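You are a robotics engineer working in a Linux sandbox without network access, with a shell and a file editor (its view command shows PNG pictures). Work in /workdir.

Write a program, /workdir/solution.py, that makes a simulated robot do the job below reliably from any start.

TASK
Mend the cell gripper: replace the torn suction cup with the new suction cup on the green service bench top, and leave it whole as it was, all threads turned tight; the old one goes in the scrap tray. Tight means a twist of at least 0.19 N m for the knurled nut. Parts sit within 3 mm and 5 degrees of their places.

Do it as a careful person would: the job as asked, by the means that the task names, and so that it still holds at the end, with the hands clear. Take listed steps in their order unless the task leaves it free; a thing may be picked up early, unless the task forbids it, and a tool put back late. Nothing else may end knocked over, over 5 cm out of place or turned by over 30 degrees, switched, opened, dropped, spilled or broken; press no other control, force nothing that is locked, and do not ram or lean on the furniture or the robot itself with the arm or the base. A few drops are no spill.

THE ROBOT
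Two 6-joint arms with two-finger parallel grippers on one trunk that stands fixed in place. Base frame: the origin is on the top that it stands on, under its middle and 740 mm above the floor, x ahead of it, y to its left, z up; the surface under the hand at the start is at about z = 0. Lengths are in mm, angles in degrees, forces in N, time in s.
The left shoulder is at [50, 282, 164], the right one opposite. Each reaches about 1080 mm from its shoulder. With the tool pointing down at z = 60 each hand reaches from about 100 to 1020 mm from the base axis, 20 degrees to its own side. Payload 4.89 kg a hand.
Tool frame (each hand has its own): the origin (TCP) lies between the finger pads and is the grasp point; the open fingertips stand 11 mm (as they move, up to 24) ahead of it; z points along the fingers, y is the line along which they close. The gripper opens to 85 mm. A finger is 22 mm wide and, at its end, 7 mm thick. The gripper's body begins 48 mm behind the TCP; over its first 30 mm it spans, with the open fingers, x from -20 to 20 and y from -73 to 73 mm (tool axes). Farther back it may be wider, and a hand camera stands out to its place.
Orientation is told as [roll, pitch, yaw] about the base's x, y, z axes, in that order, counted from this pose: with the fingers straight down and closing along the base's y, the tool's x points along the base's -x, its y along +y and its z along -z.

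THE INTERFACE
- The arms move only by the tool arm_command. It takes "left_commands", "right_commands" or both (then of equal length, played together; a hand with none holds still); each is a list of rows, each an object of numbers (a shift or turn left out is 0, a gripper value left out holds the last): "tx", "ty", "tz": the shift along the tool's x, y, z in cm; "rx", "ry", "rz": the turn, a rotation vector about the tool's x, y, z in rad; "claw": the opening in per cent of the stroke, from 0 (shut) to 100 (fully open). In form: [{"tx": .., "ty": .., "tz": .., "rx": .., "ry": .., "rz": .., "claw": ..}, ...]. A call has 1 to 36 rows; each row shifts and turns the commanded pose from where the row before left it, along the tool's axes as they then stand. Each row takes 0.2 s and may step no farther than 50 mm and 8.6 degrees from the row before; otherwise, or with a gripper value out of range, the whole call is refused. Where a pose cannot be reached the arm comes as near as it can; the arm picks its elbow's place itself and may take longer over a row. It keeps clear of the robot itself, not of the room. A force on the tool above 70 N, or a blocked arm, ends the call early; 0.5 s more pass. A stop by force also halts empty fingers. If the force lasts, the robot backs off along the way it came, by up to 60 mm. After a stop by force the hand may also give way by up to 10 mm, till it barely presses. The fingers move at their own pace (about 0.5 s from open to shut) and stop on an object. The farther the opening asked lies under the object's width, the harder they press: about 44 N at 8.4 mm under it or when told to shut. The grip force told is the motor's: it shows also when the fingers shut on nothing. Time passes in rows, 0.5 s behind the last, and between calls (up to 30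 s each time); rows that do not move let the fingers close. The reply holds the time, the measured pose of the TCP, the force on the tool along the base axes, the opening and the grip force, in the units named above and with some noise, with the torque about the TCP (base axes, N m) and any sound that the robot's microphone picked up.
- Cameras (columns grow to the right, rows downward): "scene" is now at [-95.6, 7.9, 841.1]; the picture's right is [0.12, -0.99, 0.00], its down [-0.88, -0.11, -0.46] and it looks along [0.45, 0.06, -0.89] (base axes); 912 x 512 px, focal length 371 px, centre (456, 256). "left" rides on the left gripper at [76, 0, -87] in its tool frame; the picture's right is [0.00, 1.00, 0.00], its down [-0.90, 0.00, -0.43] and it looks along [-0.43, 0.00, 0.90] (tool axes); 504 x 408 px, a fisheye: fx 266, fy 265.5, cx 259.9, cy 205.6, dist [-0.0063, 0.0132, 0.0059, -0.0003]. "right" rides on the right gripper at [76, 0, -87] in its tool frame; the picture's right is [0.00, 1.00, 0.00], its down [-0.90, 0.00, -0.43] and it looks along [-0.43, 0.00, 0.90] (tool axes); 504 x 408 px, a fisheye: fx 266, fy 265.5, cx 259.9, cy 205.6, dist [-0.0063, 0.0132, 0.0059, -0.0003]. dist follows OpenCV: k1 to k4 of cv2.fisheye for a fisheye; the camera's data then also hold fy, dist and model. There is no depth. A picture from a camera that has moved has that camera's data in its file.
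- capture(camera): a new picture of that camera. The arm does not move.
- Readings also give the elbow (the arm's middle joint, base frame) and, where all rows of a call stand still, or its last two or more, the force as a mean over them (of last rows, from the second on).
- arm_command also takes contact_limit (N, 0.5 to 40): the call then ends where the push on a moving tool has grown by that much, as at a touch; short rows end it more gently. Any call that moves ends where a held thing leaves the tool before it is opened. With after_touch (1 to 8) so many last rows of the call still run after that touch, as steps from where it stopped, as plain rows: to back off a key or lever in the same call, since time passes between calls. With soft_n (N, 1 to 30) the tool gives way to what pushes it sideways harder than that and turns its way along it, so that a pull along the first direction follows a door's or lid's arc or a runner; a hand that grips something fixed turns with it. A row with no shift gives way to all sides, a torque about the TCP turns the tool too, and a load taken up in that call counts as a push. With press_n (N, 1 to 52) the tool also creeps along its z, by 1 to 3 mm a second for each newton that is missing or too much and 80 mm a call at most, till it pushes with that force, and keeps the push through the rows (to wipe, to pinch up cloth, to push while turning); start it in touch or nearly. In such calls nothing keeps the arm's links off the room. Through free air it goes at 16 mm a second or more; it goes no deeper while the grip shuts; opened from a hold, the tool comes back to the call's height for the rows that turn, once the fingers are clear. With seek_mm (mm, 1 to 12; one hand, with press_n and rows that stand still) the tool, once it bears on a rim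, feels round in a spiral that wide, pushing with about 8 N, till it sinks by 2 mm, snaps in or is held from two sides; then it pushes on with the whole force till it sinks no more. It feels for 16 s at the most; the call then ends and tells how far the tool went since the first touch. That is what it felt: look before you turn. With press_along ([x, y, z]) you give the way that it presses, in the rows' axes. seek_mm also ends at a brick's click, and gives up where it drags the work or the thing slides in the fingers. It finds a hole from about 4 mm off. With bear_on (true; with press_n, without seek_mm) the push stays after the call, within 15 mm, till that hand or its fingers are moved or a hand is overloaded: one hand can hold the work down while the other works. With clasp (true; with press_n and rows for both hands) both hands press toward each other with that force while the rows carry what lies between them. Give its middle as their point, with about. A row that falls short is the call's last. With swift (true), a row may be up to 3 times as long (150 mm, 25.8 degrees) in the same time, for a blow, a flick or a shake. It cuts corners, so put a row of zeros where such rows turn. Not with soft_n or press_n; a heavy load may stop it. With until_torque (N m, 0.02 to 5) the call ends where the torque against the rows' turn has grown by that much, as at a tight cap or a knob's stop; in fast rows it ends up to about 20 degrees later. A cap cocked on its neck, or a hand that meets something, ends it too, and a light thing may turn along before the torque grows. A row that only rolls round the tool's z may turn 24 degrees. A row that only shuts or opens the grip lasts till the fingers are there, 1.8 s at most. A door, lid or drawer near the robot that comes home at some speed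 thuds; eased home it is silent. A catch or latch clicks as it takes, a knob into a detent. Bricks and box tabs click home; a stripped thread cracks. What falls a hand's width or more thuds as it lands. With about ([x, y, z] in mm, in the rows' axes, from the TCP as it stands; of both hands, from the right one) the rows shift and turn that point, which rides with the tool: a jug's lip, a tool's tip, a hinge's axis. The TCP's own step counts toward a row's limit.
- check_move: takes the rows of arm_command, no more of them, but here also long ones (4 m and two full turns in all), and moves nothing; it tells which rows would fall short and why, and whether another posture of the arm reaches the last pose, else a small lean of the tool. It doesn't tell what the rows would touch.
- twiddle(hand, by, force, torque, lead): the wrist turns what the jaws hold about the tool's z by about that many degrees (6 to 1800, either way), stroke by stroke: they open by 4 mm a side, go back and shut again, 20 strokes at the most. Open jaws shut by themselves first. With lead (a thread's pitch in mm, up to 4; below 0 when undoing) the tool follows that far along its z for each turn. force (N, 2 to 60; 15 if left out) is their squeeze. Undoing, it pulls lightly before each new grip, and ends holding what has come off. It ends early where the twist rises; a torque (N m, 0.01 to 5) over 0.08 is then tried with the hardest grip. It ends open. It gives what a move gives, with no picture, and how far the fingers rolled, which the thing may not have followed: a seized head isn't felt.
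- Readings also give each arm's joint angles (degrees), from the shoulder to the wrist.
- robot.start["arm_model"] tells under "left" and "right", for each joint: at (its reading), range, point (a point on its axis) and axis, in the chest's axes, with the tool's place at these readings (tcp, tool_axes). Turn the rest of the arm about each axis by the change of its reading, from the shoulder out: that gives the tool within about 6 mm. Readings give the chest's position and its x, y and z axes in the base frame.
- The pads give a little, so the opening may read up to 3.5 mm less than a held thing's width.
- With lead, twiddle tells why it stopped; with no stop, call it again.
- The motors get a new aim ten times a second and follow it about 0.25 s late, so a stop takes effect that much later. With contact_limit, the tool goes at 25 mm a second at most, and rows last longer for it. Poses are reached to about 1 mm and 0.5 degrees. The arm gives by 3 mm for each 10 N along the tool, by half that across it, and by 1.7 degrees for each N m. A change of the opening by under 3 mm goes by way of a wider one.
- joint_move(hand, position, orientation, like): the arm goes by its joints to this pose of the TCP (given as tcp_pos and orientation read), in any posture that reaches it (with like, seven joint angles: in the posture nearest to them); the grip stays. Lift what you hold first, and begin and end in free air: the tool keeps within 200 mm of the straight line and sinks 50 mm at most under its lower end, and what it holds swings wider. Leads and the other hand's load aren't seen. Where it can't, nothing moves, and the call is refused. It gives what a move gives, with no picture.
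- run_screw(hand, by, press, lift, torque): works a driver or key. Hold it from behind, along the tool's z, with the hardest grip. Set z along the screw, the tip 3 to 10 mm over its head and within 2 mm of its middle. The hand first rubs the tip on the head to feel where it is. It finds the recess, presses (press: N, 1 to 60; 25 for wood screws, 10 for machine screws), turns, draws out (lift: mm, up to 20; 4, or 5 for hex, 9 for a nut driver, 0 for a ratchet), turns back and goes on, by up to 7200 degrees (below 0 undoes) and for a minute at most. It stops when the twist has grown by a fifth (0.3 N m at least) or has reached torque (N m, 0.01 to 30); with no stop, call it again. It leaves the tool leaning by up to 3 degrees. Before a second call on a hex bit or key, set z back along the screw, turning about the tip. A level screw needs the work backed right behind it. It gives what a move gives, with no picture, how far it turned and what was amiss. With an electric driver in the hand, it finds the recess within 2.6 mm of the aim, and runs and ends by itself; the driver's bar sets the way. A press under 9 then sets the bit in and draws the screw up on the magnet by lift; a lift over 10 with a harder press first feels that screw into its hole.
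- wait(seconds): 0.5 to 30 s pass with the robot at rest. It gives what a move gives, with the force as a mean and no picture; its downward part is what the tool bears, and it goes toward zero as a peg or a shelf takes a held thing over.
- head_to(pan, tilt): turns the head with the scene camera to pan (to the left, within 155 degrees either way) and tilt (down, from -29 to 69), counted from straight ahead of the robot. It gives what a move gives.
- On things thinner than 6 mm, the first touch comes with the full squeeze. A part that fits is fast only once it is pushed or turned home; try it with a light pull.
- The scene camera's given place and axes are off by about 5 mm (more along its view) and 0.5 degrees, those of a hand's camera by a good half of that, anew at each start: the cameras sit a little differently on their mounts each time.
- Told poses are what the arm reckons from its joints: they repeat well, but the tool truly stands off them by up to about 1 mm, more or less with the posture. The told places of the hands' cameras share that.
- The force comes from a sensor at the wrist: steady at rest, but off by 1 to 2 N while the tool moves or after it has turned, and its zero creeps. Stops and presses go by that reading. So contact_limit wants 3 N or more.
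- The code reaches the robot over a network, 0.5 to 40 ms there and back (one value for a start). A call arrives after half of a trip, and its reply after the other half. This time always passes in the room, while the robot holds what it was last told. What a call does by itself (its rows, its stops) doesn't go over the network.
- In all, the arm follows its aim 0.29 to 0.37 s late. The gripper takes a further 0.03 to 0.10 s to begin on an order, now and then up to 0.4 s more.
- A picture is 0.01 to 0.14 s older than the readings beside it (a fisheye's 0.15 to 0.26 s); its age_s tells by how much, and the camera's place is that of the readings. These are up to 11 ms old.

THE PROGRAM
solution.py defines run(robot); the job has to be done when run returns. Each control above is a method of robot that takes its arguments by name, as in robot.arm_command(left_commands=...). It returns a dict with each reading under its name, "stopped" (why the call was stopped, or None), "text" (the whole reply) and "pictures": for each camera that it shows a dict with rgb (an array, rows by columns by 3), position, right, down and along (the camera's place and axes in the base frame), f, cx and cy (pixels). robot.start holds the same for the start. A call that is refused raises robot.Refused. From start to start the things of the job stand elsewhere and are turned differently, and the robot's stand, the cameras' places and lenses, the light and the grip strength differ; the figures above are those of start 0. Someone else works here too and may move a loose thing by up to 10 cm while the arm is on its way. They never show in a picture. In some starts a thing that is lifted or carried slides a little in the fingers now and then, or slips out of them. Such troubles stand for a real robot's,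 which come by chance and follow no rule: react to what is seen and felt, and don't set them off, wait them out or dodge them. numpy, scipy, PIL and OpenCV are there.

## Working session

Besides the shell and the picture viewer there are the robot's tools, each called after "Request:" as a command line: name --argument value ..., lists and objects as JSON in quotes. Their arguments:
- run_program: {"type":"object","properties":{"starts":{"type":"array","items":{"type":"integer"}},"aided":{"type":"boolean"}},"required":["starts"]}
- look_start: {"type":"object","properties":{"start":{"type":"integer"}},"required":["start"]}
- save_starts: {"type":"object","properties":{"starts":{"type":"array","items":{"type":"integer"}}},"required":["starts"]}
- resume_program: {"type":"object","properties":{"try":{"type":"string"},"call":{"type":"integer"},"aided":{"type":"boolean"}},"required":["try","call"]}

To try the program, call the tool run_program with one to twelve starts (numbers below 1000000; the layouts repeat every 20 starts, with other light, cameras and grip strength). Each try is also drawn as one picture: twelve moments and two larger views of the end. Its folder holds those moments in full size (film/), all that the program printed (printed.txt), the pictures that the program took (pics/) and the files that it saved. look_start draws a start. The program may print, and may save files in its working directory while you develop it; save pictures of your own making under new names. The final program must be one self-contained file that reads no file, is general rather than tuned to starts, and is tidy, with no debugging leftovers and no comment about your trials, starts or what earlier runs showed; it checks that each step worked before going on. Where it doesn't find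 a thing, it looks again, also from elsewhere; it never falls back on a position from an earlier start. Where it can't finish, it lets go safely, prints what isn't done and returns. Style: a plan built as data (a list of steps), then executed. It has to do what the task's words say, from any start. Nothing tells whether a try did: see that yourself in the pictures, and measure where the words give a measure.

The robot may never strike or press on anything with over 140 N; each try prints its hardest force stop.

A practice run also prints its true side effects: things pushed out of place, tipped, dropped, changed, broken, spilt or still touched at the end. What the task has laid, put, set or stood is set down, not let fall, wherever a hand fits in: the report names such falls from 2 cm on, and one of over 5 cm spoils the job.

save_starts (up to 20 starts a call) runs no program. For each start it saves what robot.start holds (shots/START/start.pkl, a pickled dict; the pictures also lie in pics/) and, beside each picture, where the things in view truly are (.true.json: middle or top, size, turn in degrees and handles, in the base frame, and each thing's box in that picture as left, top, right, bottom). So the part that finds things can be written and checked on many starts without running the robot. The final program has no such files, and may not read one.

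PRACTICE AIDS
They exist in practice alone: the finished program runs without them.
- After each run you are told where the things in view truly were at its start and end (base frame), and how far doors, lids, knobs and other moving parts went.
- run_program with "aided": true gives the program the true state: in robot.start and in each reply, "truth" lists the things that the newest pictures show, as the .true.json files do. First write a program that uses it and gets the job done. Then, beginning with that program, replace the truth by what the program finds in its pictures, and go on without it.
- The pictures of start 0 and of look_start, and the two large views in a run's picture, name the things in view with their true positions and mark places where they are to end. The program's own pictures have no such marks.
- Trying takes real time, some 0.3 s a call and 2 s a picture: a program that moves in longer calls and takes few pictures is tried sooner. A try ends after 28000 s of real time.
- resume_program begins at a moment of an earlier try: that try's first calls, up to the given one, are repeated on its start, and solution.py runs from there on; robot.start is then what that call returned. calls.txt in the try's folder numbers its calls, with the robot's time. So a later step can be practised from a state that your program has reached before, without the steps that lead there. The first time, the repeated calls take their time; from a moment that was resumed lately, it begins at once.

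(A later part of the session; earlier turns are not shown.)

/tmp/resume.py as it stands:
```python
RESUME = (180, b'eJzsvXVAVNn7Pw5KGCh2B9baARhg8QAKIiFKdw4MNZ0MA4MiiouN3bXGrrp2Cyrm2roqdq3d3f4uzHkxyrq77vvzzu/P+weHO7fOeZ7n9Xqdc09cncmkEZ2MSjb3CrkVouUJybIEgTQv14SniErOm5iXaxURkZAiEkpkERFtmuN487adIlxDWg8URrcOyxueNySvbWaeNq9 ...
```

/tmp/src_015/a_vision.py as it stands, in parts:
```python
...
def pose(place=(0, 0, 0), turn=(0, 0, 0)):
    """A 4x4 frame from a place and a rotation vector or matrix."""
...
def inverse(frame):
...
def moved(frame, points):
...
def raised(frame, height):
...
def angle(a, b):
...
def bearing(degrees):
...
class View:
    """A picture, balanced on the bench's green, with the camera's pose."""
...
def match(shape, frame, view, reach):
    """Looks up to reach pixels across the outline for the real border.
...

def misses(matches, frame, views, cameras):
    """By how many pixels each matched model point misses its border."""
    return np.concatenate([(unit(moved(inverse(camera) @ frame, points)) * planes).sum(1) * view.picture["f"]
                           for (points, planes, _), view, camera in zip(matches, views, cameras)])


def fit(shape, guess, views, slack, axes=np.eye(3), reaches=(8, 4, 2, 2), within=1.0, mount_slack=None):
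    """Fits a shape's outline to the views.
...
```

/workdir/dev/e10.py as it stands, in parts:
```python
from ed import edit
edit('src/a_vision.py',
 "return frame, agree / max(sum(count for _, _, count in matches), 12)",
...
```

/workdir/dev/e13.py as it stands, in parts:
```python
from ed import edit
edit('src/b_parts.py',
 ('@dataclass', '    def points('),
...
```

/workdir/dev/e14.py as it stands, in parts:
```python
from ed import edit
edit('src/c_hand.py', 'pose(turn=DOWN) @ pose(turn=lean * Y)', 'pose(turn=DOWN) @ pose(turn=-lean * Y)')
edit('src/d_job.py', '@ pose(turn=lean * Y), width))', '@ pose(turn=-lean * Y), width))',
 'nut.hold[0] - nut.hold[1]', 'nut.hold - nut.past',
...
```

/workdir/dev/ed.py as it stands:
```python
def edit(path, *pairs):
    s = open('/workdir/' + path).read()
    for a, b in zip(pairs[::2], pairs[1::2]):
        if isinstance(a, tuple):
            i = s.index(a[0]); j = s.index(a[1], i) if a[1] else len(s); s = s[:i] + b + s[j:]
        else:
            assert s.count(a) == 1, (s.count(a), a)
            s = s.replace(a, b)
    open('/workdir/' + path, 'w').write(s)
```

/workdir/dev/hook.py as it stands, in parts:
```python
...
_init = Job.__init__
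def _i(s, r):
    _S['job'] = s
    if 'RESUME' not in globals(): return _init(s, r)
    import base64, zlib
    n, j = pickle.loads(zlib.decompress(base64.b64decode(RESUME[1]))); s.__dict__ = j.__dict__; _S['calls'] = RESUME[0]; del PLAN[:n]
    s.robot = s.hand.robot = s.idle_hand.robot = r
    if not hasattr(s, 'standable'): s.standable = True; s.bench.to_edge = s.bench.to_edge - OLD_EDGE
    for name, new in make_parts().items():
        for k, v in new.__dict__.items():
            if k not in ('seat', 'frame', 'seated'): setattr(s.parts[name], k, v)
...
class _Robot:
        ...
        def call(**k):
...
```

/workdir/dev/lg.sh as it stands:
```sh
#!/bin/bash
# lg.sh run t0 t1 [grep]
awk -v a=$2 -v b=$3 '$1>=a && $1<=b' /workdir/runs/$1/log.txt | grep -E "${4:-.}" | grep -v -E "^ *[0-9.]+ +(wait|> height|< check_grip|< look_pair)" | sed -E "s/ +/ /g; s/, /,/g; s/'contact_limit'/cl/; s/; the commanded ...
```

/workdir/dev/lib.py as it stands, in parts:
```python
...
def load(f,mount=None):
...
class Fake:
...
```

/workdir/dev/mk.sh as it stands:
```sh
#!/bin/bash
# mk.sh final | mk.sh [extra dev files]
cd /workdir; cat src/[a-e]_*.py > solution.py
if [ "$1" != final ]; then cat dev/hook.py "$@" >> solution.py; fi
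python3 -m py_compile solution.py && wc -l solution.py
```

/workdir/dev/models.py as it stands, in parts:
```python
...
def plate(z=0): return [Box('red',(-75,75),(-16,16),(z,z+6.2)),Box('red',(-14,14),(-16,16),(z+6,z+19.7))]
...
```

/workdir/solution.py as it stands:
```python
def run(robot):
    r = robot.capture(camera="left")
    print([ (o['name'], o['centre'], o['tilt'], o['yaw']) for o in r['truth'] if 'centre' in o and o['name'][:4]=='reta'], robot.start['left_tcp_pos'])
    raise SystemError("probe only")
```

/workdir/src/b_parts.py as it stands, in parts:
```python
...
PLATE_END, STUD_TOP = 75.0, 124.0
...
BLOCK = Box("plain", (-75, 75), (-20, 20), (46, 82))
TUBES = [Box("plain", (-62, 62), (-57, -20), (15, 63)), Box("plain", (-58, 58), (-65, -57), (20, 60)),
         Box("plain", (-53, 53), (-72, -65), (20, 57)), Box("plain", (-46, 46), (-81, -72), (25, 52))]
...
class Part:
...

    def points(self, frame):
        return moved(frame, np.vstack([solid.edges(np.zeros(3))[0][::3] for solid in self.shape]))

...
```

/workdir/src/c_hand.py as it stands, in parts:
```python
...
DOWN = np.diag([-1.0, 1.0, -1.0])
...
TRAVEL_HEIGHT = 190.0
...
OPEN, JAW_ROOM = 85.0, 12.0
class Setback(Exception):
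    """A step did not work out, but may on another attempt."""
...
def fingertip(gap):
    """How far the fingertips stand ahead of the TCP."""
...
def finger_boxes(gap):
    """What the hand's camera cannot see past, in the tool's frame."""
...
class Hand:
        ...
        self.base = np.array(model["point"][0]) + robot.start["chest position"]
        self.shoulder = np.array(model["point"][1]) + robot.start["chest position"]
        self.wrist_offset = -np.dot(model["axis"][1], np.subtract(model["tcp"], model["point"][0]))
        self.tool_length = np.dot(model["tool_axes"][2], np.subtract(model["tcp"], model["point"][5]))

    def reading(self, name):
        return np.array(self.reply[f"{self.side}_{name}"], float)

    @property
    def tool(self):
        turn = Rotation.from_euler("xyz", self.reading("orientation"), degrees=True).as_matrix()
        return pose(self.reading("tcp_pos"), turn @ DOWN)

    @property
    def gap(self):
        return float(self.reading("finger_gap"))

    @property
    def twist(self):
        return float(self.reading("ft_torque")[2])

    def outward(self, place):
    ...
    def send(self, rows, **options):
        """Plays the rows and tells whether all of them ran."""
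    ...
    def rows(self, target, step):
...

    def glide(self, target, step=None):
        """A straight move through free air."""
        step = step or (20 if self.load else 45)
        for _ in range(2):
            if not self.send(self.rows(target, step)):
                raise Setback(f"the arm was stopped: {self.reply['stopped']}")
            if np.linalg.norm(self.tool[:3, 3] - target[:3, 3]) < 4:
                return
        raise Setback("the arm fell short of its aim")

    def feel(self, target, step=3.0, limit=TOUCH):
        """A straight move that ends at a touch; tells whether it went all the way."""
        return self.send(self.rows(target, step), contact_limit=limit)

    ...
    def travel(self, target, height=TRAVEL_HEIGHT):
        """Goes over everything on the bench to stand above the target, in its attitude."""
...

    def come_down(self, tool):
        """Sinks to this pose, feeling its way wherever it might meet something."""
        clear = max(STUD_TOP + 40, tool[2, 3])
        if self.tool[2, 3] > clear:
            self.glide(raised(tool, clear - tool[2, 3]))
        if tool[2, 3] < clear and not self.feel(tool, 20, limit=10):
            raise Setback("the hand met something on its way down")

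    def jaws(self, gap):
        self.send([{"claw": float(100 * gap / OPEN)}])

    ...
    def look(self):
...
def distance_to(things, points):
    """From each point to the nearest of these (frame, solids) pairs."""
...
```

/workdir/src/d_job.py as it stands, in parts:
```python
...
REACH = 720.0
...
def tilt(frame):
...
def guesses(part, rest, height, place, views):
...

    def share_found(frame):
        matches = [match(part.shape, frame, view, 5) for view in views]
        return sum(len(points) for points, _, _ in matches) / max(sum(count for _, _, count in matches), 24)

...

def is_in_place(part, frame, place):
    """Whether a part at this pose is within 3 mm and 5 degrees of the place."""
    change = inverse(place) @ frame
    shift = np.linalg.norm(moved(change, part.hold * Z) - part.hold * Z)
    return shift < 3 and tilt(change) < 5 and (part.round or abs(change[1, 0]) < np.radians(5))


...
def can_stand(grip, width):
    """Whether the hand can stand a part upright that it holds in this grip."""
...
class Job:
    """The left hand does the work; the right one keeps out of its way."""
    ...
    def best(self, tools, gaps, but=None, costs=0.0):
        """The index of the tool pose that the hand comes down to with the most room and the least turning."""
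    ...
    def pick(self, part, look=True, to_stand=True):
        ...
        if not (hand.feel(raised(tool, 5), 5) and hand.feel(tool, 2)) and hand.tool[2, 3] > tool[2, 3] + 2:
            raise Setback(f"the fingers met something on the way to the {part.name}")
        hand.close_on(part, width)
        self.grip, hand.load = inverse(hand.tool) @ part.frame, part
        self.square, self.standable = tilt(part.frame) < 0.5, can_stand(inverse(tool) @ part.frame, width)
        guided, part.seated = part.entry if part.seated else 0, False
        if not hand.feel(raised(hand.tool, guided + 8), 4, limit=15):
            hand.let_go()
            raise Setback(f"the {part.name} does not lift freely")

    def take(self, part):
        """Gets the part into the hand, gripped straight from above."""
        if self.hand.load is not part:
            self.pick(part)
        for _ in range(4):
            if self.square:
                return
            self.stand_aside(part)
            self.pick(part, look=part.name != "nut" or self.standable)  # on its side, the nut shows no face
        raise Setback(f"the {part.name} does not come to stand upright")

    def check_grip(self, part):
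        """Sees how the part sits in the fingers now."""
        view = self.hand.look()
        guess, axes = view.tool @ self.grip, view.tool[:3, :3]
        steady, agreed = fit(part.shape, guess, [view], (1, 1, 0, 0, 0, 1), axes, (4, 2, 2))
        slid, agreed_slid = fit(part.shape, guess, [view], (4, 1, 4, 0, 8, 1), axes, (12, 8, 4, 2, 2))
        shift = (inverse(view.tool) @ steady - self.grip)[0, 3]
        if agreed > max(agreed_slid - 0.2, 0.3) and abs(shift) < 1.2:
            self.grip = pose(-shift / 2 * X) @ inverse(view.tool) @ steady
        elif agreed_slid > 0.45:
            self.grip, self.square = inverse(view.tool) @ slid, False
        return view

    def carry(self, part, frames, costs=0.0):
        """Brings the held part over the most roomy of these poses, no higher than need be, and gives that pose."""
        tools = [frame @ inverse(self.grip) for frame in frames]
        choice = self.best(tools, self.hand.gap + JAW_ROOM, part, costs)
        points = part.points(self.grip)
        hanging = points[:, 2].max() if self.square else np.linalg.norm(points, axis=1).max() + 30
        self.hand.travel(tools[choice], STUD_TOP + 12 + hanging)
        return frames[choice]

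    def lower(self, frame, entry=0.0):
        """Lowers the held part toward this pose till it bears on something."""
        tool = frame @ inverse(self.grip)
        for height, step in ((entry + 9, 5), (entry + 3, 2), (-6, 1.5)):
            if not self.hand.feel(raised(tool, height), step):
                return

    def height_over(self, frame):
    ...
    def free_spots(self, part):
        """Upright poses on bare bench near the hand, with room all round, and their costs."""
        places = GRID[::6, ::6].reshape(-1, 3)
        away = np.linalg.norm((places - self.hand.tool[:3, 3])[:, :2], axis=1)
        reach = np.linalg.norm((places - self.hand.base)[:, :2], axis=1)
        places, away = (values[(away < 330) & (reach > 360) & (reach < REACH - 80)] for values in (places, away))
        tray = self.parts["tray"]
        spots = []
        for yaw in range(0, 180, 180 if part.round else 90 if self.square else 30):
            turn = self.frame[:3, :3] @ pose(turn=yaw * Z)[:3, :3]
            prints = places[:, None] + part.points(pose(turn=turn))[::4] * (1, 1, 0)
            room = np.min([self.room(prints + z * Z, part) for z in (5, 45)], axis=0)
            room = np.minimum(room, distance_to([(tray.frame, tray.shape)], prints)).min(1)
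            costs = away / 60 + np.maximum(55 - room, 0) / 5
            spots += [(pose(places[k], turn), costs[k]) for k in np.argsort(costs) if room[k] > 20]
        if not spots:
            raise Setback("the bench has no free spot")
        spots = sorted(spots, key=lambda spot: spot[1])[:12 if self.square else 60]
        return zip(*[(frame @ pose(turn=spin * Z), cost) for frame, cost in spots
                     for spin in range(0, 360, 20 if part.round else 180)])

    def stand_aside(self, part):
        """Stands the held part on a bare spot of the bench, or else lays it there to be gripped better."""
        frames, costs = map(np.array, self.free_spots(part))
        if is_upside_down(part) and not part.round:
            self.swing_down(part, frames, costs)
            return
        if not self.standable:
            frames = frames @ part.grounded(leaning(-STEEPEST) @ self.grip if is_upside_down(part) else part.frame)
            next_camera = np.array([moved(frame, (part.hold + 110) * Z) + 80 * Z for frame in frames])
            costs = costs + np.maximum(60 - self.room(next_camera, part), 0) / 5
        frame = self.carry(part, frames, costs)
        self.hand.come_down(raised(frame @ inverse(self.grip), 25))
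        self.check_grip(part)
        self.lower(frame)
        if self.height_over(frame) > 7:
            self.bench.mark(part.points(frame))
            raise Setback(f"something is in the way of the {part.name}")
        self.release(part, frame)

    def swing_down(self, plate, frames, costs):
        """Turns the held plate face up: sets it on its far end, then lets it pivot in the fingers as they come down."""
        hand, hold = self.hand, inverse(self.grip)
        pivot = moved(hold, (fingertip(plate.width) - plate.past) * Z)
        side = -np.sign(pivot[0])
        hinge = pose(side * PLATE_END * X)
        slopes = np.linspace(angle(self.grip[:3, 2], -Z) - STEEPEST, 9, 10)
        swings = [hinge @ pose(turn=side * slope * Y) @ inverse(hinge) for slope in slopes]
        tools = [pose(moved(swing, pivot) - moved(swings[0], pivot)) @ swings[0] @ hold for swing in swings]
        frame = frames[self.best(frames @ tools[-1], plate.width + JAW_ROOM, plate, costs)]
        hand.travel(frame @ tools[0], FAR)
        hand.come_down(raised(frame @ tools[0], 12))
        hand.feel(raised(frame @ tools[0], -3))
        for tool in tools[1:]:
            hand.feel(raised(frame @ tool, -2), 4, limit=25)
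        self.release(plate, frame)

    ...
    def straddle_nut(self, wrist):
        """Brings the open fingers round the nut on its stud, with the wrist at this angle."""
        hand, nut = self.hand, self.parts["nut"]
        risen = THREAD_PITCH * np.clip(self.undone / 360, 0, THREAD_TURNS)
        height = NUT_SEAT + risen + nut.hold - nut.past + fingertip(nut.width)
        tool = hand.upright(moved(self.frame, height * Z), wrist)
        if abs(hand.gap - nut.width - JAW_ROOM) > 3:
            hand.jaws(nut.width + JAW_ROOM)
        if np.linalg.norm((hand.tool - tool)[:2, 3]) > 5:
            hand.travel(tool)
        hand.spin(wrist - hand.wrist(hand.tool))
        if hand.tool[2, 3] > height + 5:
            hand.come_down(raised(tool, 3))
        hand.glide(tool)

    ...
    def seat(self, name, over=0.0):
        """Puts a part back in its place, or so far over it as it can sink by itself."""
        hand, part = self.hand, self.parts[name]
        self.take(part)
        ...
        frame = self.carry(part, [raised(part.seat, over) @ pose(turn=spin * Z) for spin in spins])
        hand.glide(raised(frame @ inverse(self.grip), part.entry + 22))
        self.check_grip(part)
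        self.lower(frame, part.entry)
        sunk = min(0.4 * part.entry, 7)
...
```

```bash
cd /workdir/dev; cat > e15.py <<'EOF'
from ed import edit
edit('src/a_vision.py', 'def misses(matches', '''def share_found(shape, frame, views):
    """A quick guide to how well a pose suits the views: the share of the outline with a border near by."""
    matches = [match(shape, frame, view, 5) for view in views]
    return sum(len(points) for points, _, _ in matches) / max(sum(count for _, _, count in matches), 24)


def misses(matches''')
edit('src/c_hand.py', ('    def glide(', '    def feel('), '''    def glide(self, target, step=None):
        """A straight move through free air; if it does not get there, the hand goes back."""
        start, step = self.tool, step or (20 if self.load else 45)
        for _ in range(2):
            if not self.send(self.rows(target, step)):
                break
            if np.linalg.norm(self.tool[:3, 3] - target[:3, 3]) < 4:
                return
        self.send(self.rows(start, step))
        raise Setback("the arm did not get to its aim")

''', ('    def come_down(', '    def jaws('), '''    def sink(self, tool):
        """Goes down to this pose, feeling its way wherever it might meet something; tells whether it got there."""
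        clear = max(STUD_TOP + 40, tool[2, 3])
        if self.tool[2, 3] > clear and not self.load:
            self.glide(raised(tool, clear - tool[2, 3]))
        return self.feel(tool, 20, limit=10)

    def come_down(self, tool):
        if not self.sink(tool):
            raise Setback("the hand met something on its way down")

''')
edit('src/d_job.py', ('''
    def share_found(frame):''', 'def is_in_place'), '''    return sorted(frames, key=lambda frame: -share_found(part.shape, frame, views))


''',
'''            raise Setback(f"the {part.name} does not lift freely")
''', '''            raise Setback(f"the {part.name} does not lift freely")
        if not guided:
            self.draw_out(part)

    def draw_out(self, part):
        """Moves the held part sideways from under the cell gripper or its air tubes, if they overhang it."""
        way_up = part.points(self.hand.tool @ self.grip) + np.array([10, 25, 40, 60])[:, None, None] * Z
        shifts = [far * bearing(way) for far in (0, 15, 30, 45) for way in range(0, 360, 30)]
        shift = max(shifts, key=lambda shift: min(distance_to([(self.frame, [BLOCK, *TUBES])], way_up + shift).min(), 3))
        if shift.any():
            self.hand.feel(pose(shift) @ self.hand.tool, 5)
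''',
('    def check_grip(', '    def lower('), '''    def check_grip(self, part):
        """Sees how the part sits in the fingers now, and gives that view."""
        view = self.hand.look()
        guess, axes = view.tool @ self.grip, view.tool[:3, :3]
        steady, agreed = fit(part.shape, guess, [view], (1, 1, 0, 0, 0, 1), axes, (4, 2, 2))
        pads = view.tool @ pose(part.pad_depth * Z)
        swung = [pads @ pose(turn=swing * Y) @ inverse(pads) @ guess for swing in range(-72, 73, 6)]
        starts = [guess] + sorted(swung, key=lambda frame: -share_found(part.shape, frame, [view]))[:2 * (agreed < 0.35)]
        slid, agreed_slid = max((fit(part.shape, start, [view], (4, 1, 4, 0, 8, 1), axes, (12, 8, 4, 2, 2))
                                 for start in starts), key=lambda entry: entry[1])
        shift = (inverse(view.tool) @ steady - self.grip)[0, 3]
        if agreed > max(agreed_slid - 0.2, 0.3) and abs(shift) < 1.2:
            self.grip = pose(-shift / 2 * X) @ inverse(view.tool) @ steady
        elif agreed_slid > 0.45:
            self.grip, self.square = inverse(view.tool) @ slid, False
            if angle(slid[:3, 2], guess[:3, 2]) > 18:
                part.frame, self.standable = slid, can_stand(self.grip, part.width)
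                raise Setback(f"the {part.name} has swung round in the fingers")
        return view

    def carry(self, part, frames, costs=0.0):
        """Brings the held part over the most roomy of these poses, high enough for it to swing, and gives that pose."""
        tools = [frame @ inverse(self.grip) for frame in frames]
        choice = self.best(tools, self.hand.gap + JAW_ROOM, part, costs)
        hanging = part.pad_depth + np.linalg.norm(part.points(self.grip) - part.pad_depth * Z, axis=1).max()
        self.hand.travel(tools[choice], max(TRAVEL_HEIGHT, STUD_TOP + hanging + (10 if self.square else 35)))
        return frames[choice]

''',
'''        self.hand.come_down(raised(frame @ inverse(self.grip), 25))
''', '''        self.hand.sink(raised(frame @ inverse(self.grip), 25))
''',
'''        hand.glide(raised(frame @ inverse(self.grip), part.entry + 22))
''', '''        hand.sink(raised(frame @ inverse(self.grip), part.entry + 22))
''',
'(fingertip(plate.width) - plate.past) * Z', 'plate.pad_depth * Z',
('        away = np.linalg.norm((places - self.hand.tool', '        tray = self.parts["tray"]\n        spots'), '''        away, reach, to_idle_arm = (np.linalg.norm((places - point)[:, :2], axis=1)
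                                    for point in (self.hand.tool[:3, 3], self.hand.base, self.idle_hand.base))
        handy = (away < 330) & (reach > 360) & (reach < REACH - 80) & (to_idle_arm > (200 if self.square else 280))
        places, away = places[handy], away[handy]
''')
edit('src/b_parts.py', '''    def points(self, frame):''', '''    @property
    def pad_depth(self):
        """How far ahead of the TCP the fingers bear on it."""
        return fingertip(self.width) - self.past

    def points(self, frame):''')
edit('src/d_job.py', 'nut.hold - nut.past + fingertip(nut.width)', 'nut.hold + nut.pad_depth')
EOF
python3 e15.py; cd ..; cat > dev/t_swing.py <<'EOF'
exec(open('/workdir/dev/lib.py').read())
from PIL import Image
p=json.load(open('runs/018_start103/pics/399_left.json')); p['rgb']=np.array(Image.open('runs/018_start103/pics/399_left.png').convert('RGB'))
q=pickle.load(open('runs/017_start103/v023.pkl','rb'))
j=Job(Fake(3)); j.frame=q['frame']
tool=pose((406.1,-63.9,166.4),Rotation.from_euler('xyz',(0,0,-91.1),degrees=True).as_matrix()@DOWN)
j.hand.look=lambda: View(p,q['mount'],tool,[(tool,finger_boxes(32))])
part=j.parts['plate']; j.grip=pose((0.5,-.3,30),180*X); j.square=True
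t=time.time()
try: j.check_grip(part)
except Setback as e: print(e)
print(time.time()-t,j.grip,tilt(tool@j.grip),moved(tool@j.grip,10*Z),j.standable)
t0=pose((406,-64,38),tool[:3,:3]); j.grip=pose((0.5,-.3,30),180*X)
Hand.tool=t0; j.hand.feel=lambda t,s: print('feel',t[:3,3])
j.draw_out(part)
EOF
python3 dev/t_swing.py
```

```text
the plate has swung round in the fingers
0.17640113830566406 [[ 0.69  0.01  0.72 -9.65]
 [ 0.01 -1.    0.01  0.59]
 [ 0.72 -0.   -0.69 28.75]
 [ 0.    0.    0.    1.  ]] 46.162576310234336 [406.74 -66.35 144.58] True
feel [421. -64.  38.]
```

```bash
cd /workdir; cat > dev/rs.sh <<'EOF'
#!/bin/bash
# rs.sh run:call[:jobrun:jobcall] ...  : build for resume_program ; extra dev files in $EXTRA
cd /workdir; python3 - "$@" > /tmp/resume.py <<'PY'
import base64,zlib,sys
R={}
for a in sys.argv[1:]:
    a=a.split(':'); run,call=a[:2]; jr,jc=a[2:] or a
    t=[float(l.split()[1]) for l in open(f'runs/{run}/calls.txt') if l.split()[0]==call][0]
    R[t]=(int(call),base64.b64encode(zlib.compress(open(f'runs/{jr}/job{jc}.pkl','rb').read())))
print('RESUMES = %r' % R)
PY
dev/mk.sh /tmp/resume.py $EXTRA
EOF
python3 - <<'EOF'
import sys; sys.path.insert(0,'dev')
from ed import edit
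edit('dev/hook.py', "    if 'RESUME' not in globals(): return _init(s, r)\n", "    if 'RESUMES' not in globals(): return _init(s, r)\n    RESUME = RESUMES[min(RESUMES, key=lambda t: abs(t - r.start['time']))]\n",
"    if not hasattr(s, 'standable')", "    s.hand.reply = s.idle_hand.reply = r.wait(seconds=0.5)\n    if 'patch' in globals(): patch(s)\n    if not hasattr(s, 'standable')")
EOF
dev/lg.sh 013_start18 400 520 '!!|PIC' | cut -c1-200 | head -20; grep SAVED runs/014_start18/log.txt; grep -m1 'carry <' runs/013_start18/log.txt
```

```text
 413.5 PIC v046 suct [368,-67,90] t0 y26.0; reta [528,-30,36] t1 y-90.0; knur [217,19,8] t180 y144.0; torn [368,-219,30] t0 y-100.0; scra [368,-219,18] t0 y-90.0
 425.9 PIC v047 suct [368,-67,90] t0 y26.0; reta [529,-30,10] t0 y-90.0; knur [217,19,8] t180 y144.0; torn [368,-219,30] t0 y-100.0; scra [368,-219,18] t0 y-90.0
 428.1 PIC v048 suct [368,-67,90] t0 y26.0; reta [529,-30,10] t0 y-90.0; knur [217,19,8] t180 y144.0; torn [368,-219,30] t0 y-100.0; scra [368,-219,18] t0 y-90.0
 438.4 PIC v049 suct [368,-67,90] t0 y26.0; reta [529,-30,10] t0 y-90.0; knur [217,19,8] t180 y144.0; torn [368,-219,30] t0 y-100.0; scra [368,-219,18] t0 y-90.0
 450.9 PIC v050 suct [368,-67,90] t0 y26.0; reta [367,-29,153] t0 y-90.0; knur [217,19,8] t180 y144.0; torn [368,-219,30] t0 y-100.0; scra [368,-219,18] t0 y-90.0
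 469.1 PIC v051 suct [368,-67,90] t0 y26.0; reta [369,-29,98] t0 y-90.0; knur [217,19,8] t180 y144.0; torn [368,-219,30] t0 y-100.0; scra [368,-219,18] t0 y-90.0
 471.4 PIC v052 suct [368,-67,90] t0 y26.0; reta [369,-29,98] t0 y-90.0; knur [217,19,8] t180 y144.0; torn [368,-219,30] t0 y-100.0; scra [368,-219,18] t0 y-90.0
 474.7 PIC v053 suct [368,-67,90] t0 y26.0; reta [369,-29,98] t0 y-90.0; knur [217,19,8] t180 y144.0; torn [368,-219,30] t0 y-100.0; scra [368,-219,18] t0 y-90.0
 476.7 PIC v054 suct [368,-67,90] t0 y26.0; reta [369,-29,98] t0 y-90.0; knur [217,19,8] t180 y144.0; torn [368,-219,30] t0 y-100.0; scra [368,-219,18] t0 y-90.0
 481.9 PIC v055 suct [368,-67,90] t0 y26.0; reta [369,-29,98] t0 y-90.0; knur [217,19,8] t180 y144.0; torn [368,-219,30] t0 y-100.0; scra [368,-219,18] t0 y-90.0
 484.0 PIC v056 suct [368,-67,90] t0 y26.0; reta [369,-29,98] t0 y-90.0; knur [217,19,8] t180 y144.0; torn [368,-219,30] t0 y-100.0
 489.4 PIC v057 suct [368,-67,90] t0 y26.0; reta [369,-29,98] t0 y-90.0; knur [217,19,8] t180 y144.0; torn [368,-219,30] t0 y-100.0; scra [368,-219,18] t0 y-90.0
 491.5 PIC v058 suct [368,-67,90] t0 y26.0; reta [369,-29,98] t0 y-90.0; knur [217,19,8] t180 y144.0; torn [368,-219,30] t0 y-100.0; scra [368,-219,18] t0 y-90.0
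 496.6 PIC v059 suct [368,-67,90] t0 y26.0; reta [369,-29,98] t0 y-90.0; knur [217,19,8] t180 y144.0; torn [368,-219,30] t0 y-100.0; scra [368,-219,18] t0 y-90.0
 498.7 PIC v060 suct [368,-67,90] t0 y26.0; reta [369,-29,98] t0 y-90.0; knur [217,19,8] t180 y144.0; torn [368,-219,30] t0 y-100.0; scra [368,-219,18] t0 y-90.0
 503.8 PIC v061 suct [368,-67,90] t0 y26.0; reta [369,-29,98] t0 y-90.0; knur [217,19,8] t180 y144.0; torn [368,-219,30] t0 y-100.0; scra [368,-219,18] t0 y-90.0
 505.9 PIC v062 suct [368,-67,90] t0 y26.0; reta [369,-29,98] t0 y-90.0; knur [217,19,8] t180 y144.0; torn [368,-219,30] t0 y-100.0; scra [368,-219,18] t0 y-90.0
 510.5 PIC v063 suct [368,-67,90] t0 y26.0; reta [369,-29,98] t0 y-90.0; knur [217,19,8] t180 y144.0; torn [368,-219,30] t0 y-100.0; scra [368,-219,18] t0 y-90.0
 512.6 PIC v064 suct [368,-67,90] t0 y26.0; reta [369,-29,98] t0 y-90.0; knur [217,19,8] t180 y144.0; torn [368,-219,30] t0 y-100.0; scra [368,-219,18] t0 y-90.0
 516.7 PIC v065 suct [368,-67,90] t0 y26.0; reta [369,-29,98] t0 y-90.0; knur [217,19,8] t180 y144.0; torn [368,-219,30] t0 y-100.0; scra [368,-219,18] t0 y-90.0
   0.0  SAVED 0 clear_idle_hand
   2.0  SAVED 1 find_cell_gripper
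   4.5  SAVED 4 measure_cell_gripper
  25.5  SAVED 28 map_bench
  51.0  SAVED 51 unscrew nut
 140.9  SAVED 98 set_aside nut
 158.2  SAVED 109 set_aside plate
 188.9  SAVED 129 scrap torn cup
 233.8  SAVED 167 seat new cup
 258.9  SAVED 187 seat new cup
 312.0  SAVED 228 seat plate
 361.4  SAVED 267 start_nut nut
 406.7  SAVED 306 tighten nut
 540.0  SAVED 425 inspect nut plate new cup
 547.3  SAVED 434 withdraw
 144.4    < carry <[240. -28.   0.] tilt 0.0 yaw 69.7>
```

```bash
cd /workdir; dev/lg.sh 013_start18 455 470 | cut -c1-140; awk '$2>=460 && $2<=469' runs/013_start18/calls.txt
```

```text
 459.6 a 31 {cl: 6.0} [368.6,-28.1,121.8] [0.0,-0.3,-89.8] [0.4,0.2,-0.3] [-0.02,-0.01,-0.02] 32.0 42.5 ["stopped in row 29 : touch
 459.6 < height_over 0.365
 459.6 < height_over 0.365
 459.6 > release . plate <[367.5 -27.6 88. ] tilt 0.0 yaw 89.7>
 460.7 a 1 [368.6,-28.2,121.8] [0.0,-0.3,-89.8] [0.3,-0.1,-0.1] [0.01,0.04,0.0] 44.6 0.0 
 462.5 a 4 {cl: 15} [368.4,-27.8,151.8] [0.0,-0.3,-89.8] [-0.1,0.4,-0.8] [-0.04,0.0,-0.02] 44.6 0.1 
 462.5 > look_pair . [367.5 -27.6 0. ] 190 (180,360)
 463.3 a 1 [368.6,-28.0,189.9] [0.1,-0.3,-89.8] [0.7,0.6,-0.9] [-0.09,0.11,-0.02] 44.6 0.1 
 464.9 a 1 [368.6,-28.0,190.0] [0.0,-0.3,-89.8] [0.4,0.5,-0.8] [-0.06,0.07,-0.02] 85.1 0.0 
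 466.3 a 4 [368.4,-27.9,189.8] [-0.3,-0.3,-0.4] [-2.8,-3.4,-0.4] [0.59,-0.29,-0.01] 85.1 0.1 
 467.3 a 2 [417.2,-68.2,190.1] [0.4,0.2,-0.5] [-3.0,-3.3,-0.5] [0.53,-0.32,0.01] 85.1 0.1 
 468.1 a 1 [417.4,-68.2,190.2] [-0.2,0.2,0.0] [-3.4,-3.0,-0.3] [0.51,-0.36,-0.01] 85.1 0.0 
 469.1 PIC v051 suct [368,-67,90] t0 y26.0; reta [369,-29,98] t0 y-90.0; knur [217,19,8] t180 y144.0; torn [368,-219,30] t0 y-100.0; scra [3
356 460.7 s arm_command
357 462.5 s arm_command
358 463.3 s arm_command
359 464.9 s arm_command
360 466.3 s arm_command
361 467.3 s arm_command
362 468.1 s arm_command
```

```bash
cd /workdir; dev/rs.sh 013_start18:359:014_start18:267 015_start106:140 015_start107:267
```

```text
1421 solution.py
```

Request:
resume_program --try "013_start18" --call 359 --aided true

```text
start 18: the program ran to its end; ended at 810 s after 251 calls; force stops 0; side effects: none; picture: runs/019_start18/film.png
truly, at the start (base frame, mm): suction cup middle [368.0, 9.0, 90.0], turned -90.0 degrees; suction cup middle [368.0, 30.0, 90.0], turned -90.0 degrees; suction cup middle [236.0, 108.0, 26.0], turned 47.0 degrees; suction cup middle [368.0, -87.0, 90.0], turned -90.0 degrees; retaining plate middle [368.0, -29.0, 98.0], turned -90.0 degrees; knurled nut middle [368.0, -29.0, 115.0], turned -90.0 degrees; torn suction cup middle [368.0, -67.0, 90.0], turned -90.0 degrees; grip scrap top [368.0, -219.0, 4.0], turned -90.0 degrees; scrap tray middle [368.0, -219.0, 18.0], turned -90.0 degrees
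truly, at the end (base frame, mm): suction cup middle [368.0, 9.0, 90.0], turned -90.0 degrees; suction cup middle [368.0, 30.0, 90.0], turned -90.0 degrees; suction cup middle [368.0, -67.0, 90.0], turned 26.0 degrees; suction cup middle [368.0, -87.0, 90.0], turned -90.0 degrees; retaining plate middle [369.0, -29.0, 98.0], turned -90.0 degrees; knurled nut middle [368.0, -29.0, 115.0], turned -86.0 degrees; torn suction cup middle [368.0, -219.0, 30.0], turned -100.0 degrees; grip scrap top [368.0, -219.0, 4.0], turned -90.0 degrees; scrap tray middle [368.0, -219.0, 18.0], turned -90.0 degrees
set the nut on its stud: something is in the way of the nut
set the nut on its stud: something is in the way of the nut
set the nut on its stud: something is in the way of the nut
set the nut on its stud: the nut slipped out of the fingers
set the nut on its stud: the arm did not get to its aim
The cell gripper is mended.
```

Request:
resume_program --try "015_start106" --call 140 --aided true

```text
start 106: the program ran to its end; ended at 526 s after 266 calls; force stops 0; side effects: grip cup worn was dropped, not set down; picture: runs/020_start106/film.png
truly, at the start (base frame, mm): suction cup middle [318.0, 59.0, 90.0], turned -90.0 degrees; suction cup middle [318.0, 80.0, 90.0], turned -90.0 degrees; suction cup middle [254.0, 25.0, 26.0], turned -126.0 degrees; suction cup middle [318.0, -37.0, 90.0], turned -90.0 degrees; retaining plate middle [318.0, 21.0, 98.0], turned -90.0 degrees; knurled nut middle [318.0, 21.0, 115.0], turned -90.0 degrees; torn suction cup middle [318.0, -17.0, 90.0], turned -90.0 degrees; grip scrap top [308.0, -126.0, 4.0], turned -14.0 degrees
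truly, at the end (base frame, mm): suction cup middle [318.0, 59.0, 90.0], turned -90.0 degrees; suction cup middle [318.0, 80.0, 90.0], turned -90.0 degrees; suction cup middle [254.0, 25.0, 26.0], turned -126.0 degrees; suction cup middle [318.0, -38.0, 90.0], turned -90.0 degrees; retaining plate middle [424.0, 20.0, 10.0], turned -92.0 degrees; knurled nut middle [192.0, -27.0, 8.0], turned -70.0 degrees; torn suction cup middle [357.0, -71.0, 9.0], turned -97.0 degrees; grip scrap top [307.0, -133.0, 4.0], turned -18.0 degrees; scrap tray middle [307.0, -133.0, 18.0], turned -18.0 degrees
put the torn cup in the scrap tray: the hand met something on its way down
put the torn cup in the scrap tray: the fingers met something on the way to the torn cup
put the torn cup in the scrap tray: the fingers met something on the way to the torn cup
put the torn cup in the scrap tray: the fingers met something on the way to the torn cup
put the torn cup in the scrap tray: the fingers met something on the way to the torn cup
put the torn cup in the scrap tray: the fingers met something on the way to the torn cup
put the torn cup in the scrap tray: the fingers met something on the way to the torn cup
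put the torn cup in the scrap tray: the fingers met something on the way to the torn cup
put the torn cup in the scrap tray: the fingers met something on the way to the torn cup
put the torn cup in the scrap tray: the fingers met something on the way to the torn cup
Not done: put the torn cup in the scrap tray; seat the new cup; put the retaining plate back; set the nut on its stud; turn the nut tight; check the finished work
```

Request:
resume_program --try "015_start107" --call 267 --aided true

```text
start 107: the program ran to its end; ended at 447 s after 73 calls; force stops 0; side effects: none; picture: runs/021_start107/film.png
truly, at the start (base frame, mm): suction cup middle [268.0, 59.0, 90.0], turned -90.0 degrees; suction cup middle [268.0, 80.0, 90.0], turned -90.0 degrees; suction cup middle [184.0, 142.0, 26.0], turned -42.0 degrees; suction cup middle [268.0, -37.0, 90.0], turned -90.0 degrees; retaining plate middle [268.0, 21.0, 98.0], turned -90.0 degrees; knurled nut middle [268.0, 21.0, 115.0], turned -90.0 degrees; torn suction cup middle [268.0, -17.0, 90.0], turned -90.0 degrees; grip scrap top [268.0, -169.0, 4.0], turned -90.0 degrees
truly, at the end (base frame, mm): suction cup middle [268.0, 59.0, 90.0], turned -90.0 degrees; suction cup middle [268.0, 79.0, 90.0], turned -90.0 degrees; suction cup middle [268.0, -18.0, 90.0], turned -78.0 degrees; suction cup middle [268.0, -38.0, 90.0], turned -88.0 degrees; retaining plate middle [123.0, -59.0, 10.0], turned 29.0 degrees; knurled nut middle [408.0, -52.0, 8.0], turned -50.0 degrees; torn suction cup middle [269.0, -171.0, 30.0], turned -97.0 degrees; grip scrap top [268.0, -169.0, 4.0], turned -90.0 degrees; scrap tray middle [268.0, -169.0, 18.0], turned -90.0 degrees
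put the retaining plate back: the arm did not get to its aim
put the retaining plate back: the arm did not get to its aim
put the retaining plate back: the arm did not get to its aim
put the retaining plate back: the arm did not get to its aim
put the retaining plate back: the arm did not get to its aim
put the retaining plate back: the arm did not get to its aim
put the retaining plate back: the arm did not get to its aim
put the retaining plate back: the arm did not get to its aim
put the retaining plate back: the arm did not get to its aim
put the retaining plate back: the arm did not get to its aim
Not done: put the retaining plate back; set the nut on its stud; turn the nut tight; check the finished work
```

```bash
cd /workdir; dev/lg.sh 019_start18 0 680 | grep -v 'fit 2 (6' | sed 's/suct [^;]*; reta [^;]*; //; s/; torn.*//' | grep -v '^ *[0-9.]* a [0-9]* \[' | grep -v '> look_pair\|> spot\|locate' | cut -c1-170 | head -120
```

```text
 465.9 SAVED 360 start_nut nut
 465.9 > start_nut . nut
 465.9 > pick . nut
 469.4 PIC v001 knur [217,19,8] t180 y144.0
 471.4 PIC v002 knur [217,19,8] t180 y144.0
 471.4 < spot <[216.3 20.2 15.2] tilt 179.1 yaw -1.5>
 476.1 PIC v003 knur [217,19,8] t180 y144.0
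 478.1 PIC v004 knur [217,19,8] t180 y144.0
 478.1 < spot <[216.1 20.3 15.2] tilt 179.2 yaw -2.4>
 489.3 a 6 {cl: 10} [215.7,29.3,61.5] [-0.2,-24.8,-89.9] [0.1,0.0,-0.5] [-0.03,0.01,0.0] 37.6 0.0 
 490.3 PIC v005 knur [217,19,8] t180 y144.0
 490.3 fit 1 (2,2,0,0,0,1) (<[216.1 20. 15.2] tilt 179.2 yaw -2.4>,0.825)
 492.4 a 7 {cl: 6.0} [216.4,30.9,31.1] [0.2,-25.3,-90.1] [0.3,0.0,0.4] [0.02,0.04,-0.03] 37.6 0.1 
 493.6 a 3 {cl: 6.0} [215.5,29.9,25.9] [0.4,-24.8,-90.2] [0.0,-0.2,-0.1] [0.02,0.0,0.0] 37.6 0.1 
 495.8 a 3 {cl: 15} [215.4,29.9,34.3] [-0.2,-24.7,-89.9] [0.4,-0.1,-0.6] [0.01,0.06,-0.04] 25.7 42.6 
 495.8 GRIP <[-4.2 0.5 13.8] tilt 25.3 yaw 91.9>
 495.8 > stand_aside . nut
 495.8 > carry . nut . .
 502.9 < carry <[284.9 131.2 12. ] tilt 82.7 yaw -19.3>
 509.7 a 8 {cl: 10} [280.5,120.5,44.5] [0.9,72.0,-109.3] [0.1,0.2,-0.3] [-0.02,0.02,0.03] 25.7 42.6 
 509.7 > check_grip . nut
 510.7 PIC v006 knur [287,139,36] t83 y165.0
 510.7 fit 1 (1,1,0,0,0,1) (<[285.2 131.4 36.5] tilt 82.6 yaw -19.3>,0)
 510.7 fit 1 (4,1,4,0,8,1) (<[284.3 129.5 34.8] tilt 80.9 yaw -19.3>,0.167)
 510.7 fit 1 (4,1,4,0,8,1) (<[286.3 134.9 33.4] tilt 29.3 yaw -17.9>,0.387)
 510.7 fit 1 (4,1,4,0,8,1) (<[286.8 134.5 33.1] tilt 30.9 yaw -17.9>,0.364)
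 510.7 GRIP <[-4.2 0.5 13.8] tilt 25.3 yaw 91.9>
 510.7 > lower . <[284.9 131.2 12. ] tilt 82.7 yaw -19.3>
 512.3 a 4 {cl: 6.0} [280.4,120.2,29.3] [-0.6,72.0,-110.7] [0.1,-0.1,-0.4] [-0.02,0.02,0.01] 25.7 43.2 
 513.9 a 4 {cl: 6.0} [280.5,120.1,24.4] [-0.6,71.9,-110.7] [0.2,2.6,4.9] [-0.42,0.06,-0.02] 25.7 42.8 ["stopped in row 4 : touch
 513.9 < height_over 4.12
 513.9 > release . nut <[284.9 131.2 12. ] tilt 82.7 yaw -19.3>
 516.8 a 4 {cl: 15} [280.3,120.3,54.0] [-0.4,71.7,-110.5] [-0.3,-0.1,-0.3] [0.04,-0.04,-0.03] 38.3 0.0 
 516.8 > pick . nut
 530.0 a 5 {cl: 10} [290.7,148.0,68.5] [0.1,-14.8,-109.6] [0.3,-0.4,0.0] [0.05,0.03,-0.01] 38.3 0.1 
 532.0 a 7 {cl: 6.0} [291.1,149.1,37.9] [0.1,-14.8,-109.6] [0.2,0.4,-0.2] [-0.07,0.03,0.0] 38.3 0.1 
 533.2 a 3 {cl: 6.0} [290.9,147.7,32.6] [0.2,-15.3,-109.6] [-0.3,0.6,0.2] [-0.07,-0.04,0.03] 38.3 0.1 
 535.5 a 3 {cl: 15} [291.1,147.8,41.0] [0.2,-15.3,-109.6] [0.6,-0.3,-1.0] [0.03,0.08,-0.04] 26.1 42.6 
 535.5 GRIP <[-11.6 -0.3 24.8] tilt 112.6 yaw 89.1>
 535.5 > stand_aside . nut
 535.5 > carry . nut . .
 544.0 < carry <[288. 140. 0.] tilt 0.0 yaw -30.1>
 550.5 a 8 {cl: 10} [277.0,124.7,45.0] [0.3,67.5,-122.2] [-0.3,-0.1,-0.5] [0.0,-0.02,-0.02] 26.1 42.2 
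 550.5 > check_grip . nut
 551.6 PIC v007 knur [287,140,33] t7 y-156.0
 551.6 fit 1 (1,1,0,0,0,1) (<[286. 141. 25.3] tilt 0.4 yaw -29.9>,0.517)
 551.6 fit 1 (4,1,4,0,8,1) (<[286.4 141.5 23.7] tilt 6.9 yaw -30.0>,0.967)
 551.6 GRIP <[-12.4 -1.1 25.9] tilt 105.6 yaw 89.3>
 551.6 > lower . <[288. 140. 0.] tilt 0.0 yaw -30.1>
 553.5 a 4 {cl: 6.0} [277.4,121.1,28.2] [-1.5,74.1,-124.0] [-0.7,-0.2,-0.7] [0.01,-0.04,-0.07] 26.1 42.7 ["stopped in row 4 : touch
 553.5 < height_over 9.19
 553.5 !! stand_aside Setback('something is in the way of the nut')
 553.5 !! start_nut Setback('something is in the way of the nut')
 553.5 SAVED 415 start_nut nut
 553.5 > start_nut . nut
 553.5 > stand_aside . nut
 553.5 > carry . nut . .
 564.4 < carry <[456. 116. 0.] tilt 0.0 yaw 169.9>
 571.1 a 8 {cl: 10} [458.5,137.7,43.9] [0.1,74.4,77.4] [0.0,0.0,-0.2] [0.05,-0.01,0.02] 26.1 42.2 
 571.1 > check_grip . nut
 572.1 PIC v008 knur [454,118,34] t0 y45.0
 572.1 fit 1 (1,1,0,0,0,1) (<[453.4 117. 23.9] tilt 0.5 yaw 169.6>,0.964)
 572.1 fit 1 (4,1,4,0,8,1) (<[453.5 117.4 24.5] tilt 0.6 yaw 169.6>,0.964)
 572.1 GRIP <[-13. 0.4 25.9] tilt 105.6 yaw 89.8>
 572.1 > lower . <[456. 116. 0.] tilt 0.0 yaw 169.9>
 573.7 a 4 {cl: 6.0} [461.1,137.2,28.5] [1.8,74.4,79.5] [-0.3,-0.2,-0.3] [0.05,-0.02,0.03] 26.1 42.8 
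 574.6 a 4 {cl: 6.0} [460.6,137.4,28.6] [1.8,74.0,79.7] [-1.5,0.2,0.9] [0.08,-0.06,0.09] 26.1 42.7 ["stopped in row 2 : touch
 574.6 < height_over 9.02
 574.6 !! stand_aside Setback('something is in the way of the nut')
 574.6 !! start_nut Setback('something is in the way of the nut')
 574.6 SAVED 424 start_nut nut
 574.6 > start_nut . nut
 574.6 > stand_aside . nut
 574.6 > carry . nut . .
 584.0 < carry <[480. 212. 0.] tilt 0.0 yaw 169.9>
 590.6 a 8 {cl: 10} [484.4,232.7,44.0] [1.7,74.5,79.1] [0.1,0.9,-0.2] [0.02,-0.01,0.03] 26.1 42.8 
 590.6 > check_grip . nut
 591.6 PIC v009 knur [480,213,35] t0 y45.0
 591.6 fit 1 (1,1,0,0,0,1) (<[479. 211.8 24.7] tilt 0.2 yaw 169.7>,0.965)
 591.6 fit 1 (4,1,4,0,8,1) (<[479. 211.9 24.9] tilt 0.7 yaw 169.7>,0.964)
 591.6 GRIP <[-13. 0.5 25.9] tilt 105.6 yaw 90.0>
 591.6 > lower . <[480. 212. 0.] tilt 0.0 yaw 169.9>
 593.2 a 4 {cl: 6.0} [485.6,232.5,28.4] [3.1,74.0,80.8] [-0.6,-0.3,0.3] [0.09,-0.04,0.04] 26.1 42.7 
 594.2 a 3 {cl: 6.0} [485.4,232.1,28.5] [2.7,73.8,80.4] [-0.1,0.7,-0.3] [-0.01,0.0,0.0] 26.1 42.5 ["stopped in row 3 : touch
 594.2 < height_over 8.84
 594.2 !! stand_aside Setback('something is in the way of the nut')
 594.2 !! start_nut Setback('something is in the way of the nut')
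 594.2 SAVED 432 start_nut nut
 594.2 > start_nut . nut
 594.2 > stand_aside . nut
 594.2 > carry . nut . .
 603.5 < carry <[480. 284. 0.] tilt 0.0 yaw 169.9>
 610.2 a 8 {cl: 10} [485.4,304.9,44.1] [3.4,74.0,80.8] [0.2,0.5,0.2] [0.0,0.01,0.01] 22.4 2.8 
 610.2 > check_grip . nut
 611.2 !! check_grip Setback('the nut slipped out of the fingers')
 611.2 !! stand_aside Setback('the nut slipped out of the fingers')
 611.2 !! start_nut Setback('the nut slipped out of the fingers')
 611.2 SAVED 437 start_nut nut
 611.2 > start_nut . nut
 611.2 > pick . nut
 612.7 !! look_pair Setback('the arm did not get to its aim')
 612.7 !! pick Setback('the arm did not get to its aim')
 612.7 !! start_nut Setback('the arm did not get to its aim')
 612.7 SAVED 439 start_nut nut
 612.7 > start_nut . nut
 612.7 > pick . nut
 621.5 PIC v010 knur [485,282,8] t0 y26.0
 623.6 PIC v011 knur [485,282,8] t0 y26.0
 623.6 fit 2 (3,3,0.2,0,0,3) (<[483.6 283.4 -0. ] tilt 0.0 yaw 2.7>,1)
 623.6 < spot <[483.6 283.4 -0. ] tilt 0.0 yaw 2.7>
 633.2 a 6 {cl: 10} [483.8,282.8,63.0] [-0.2,-0.1,22.6] [0.0,0.4,0.3] [-0.06,-0.01,-0.03] 37.6 0.0 
 634.3 PIC v012 knur [485,282,8] t0 y26.0
 634.3 fit 1 (2,2,0,0,0,1) (<[483.8 282.8 -0. ] tilt 0.0 yaw 2.7>,1)
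 636.3 a 7 {cl: 6.0} [483.7,282.8,32.6] [0.1,0.3,23.1] [0.2,0.2,0.0] [-0.04,0.02,0.02] 37.6 0.0 
 637.5 a 3 {cl: 6.0} [482.9,284.2,27.2] [-0.2,-0.1,22.6] [0.1,0.0,-0.4] [0.0,0.02,0.0] 37.6 0.1 
 639.5 a 2 {cl: 15} [482.8,284.2,35.2] [-0.2,-0.2,22.6] [-0.2,-0.1,-0.9] [0.01,-0.02,-0.02] 26.1 43.2 
 639.5 GRIP <[-0.3 -0.9 27.3] tilt 179.8 yaw -160.0>
 639.5 > carry . nut [36]
 645.8 < carry <[367.5 -27.5 114. ] tilt 0.0 yaw -60.1>
 647.0 a 1 {cl: 10} [367.9,-26.8,174.0] [-0.1,0.1,-39.8] [0.2,-0.5,-0.2] [0.08,0.03,0.02] 26.1 42.5 
```

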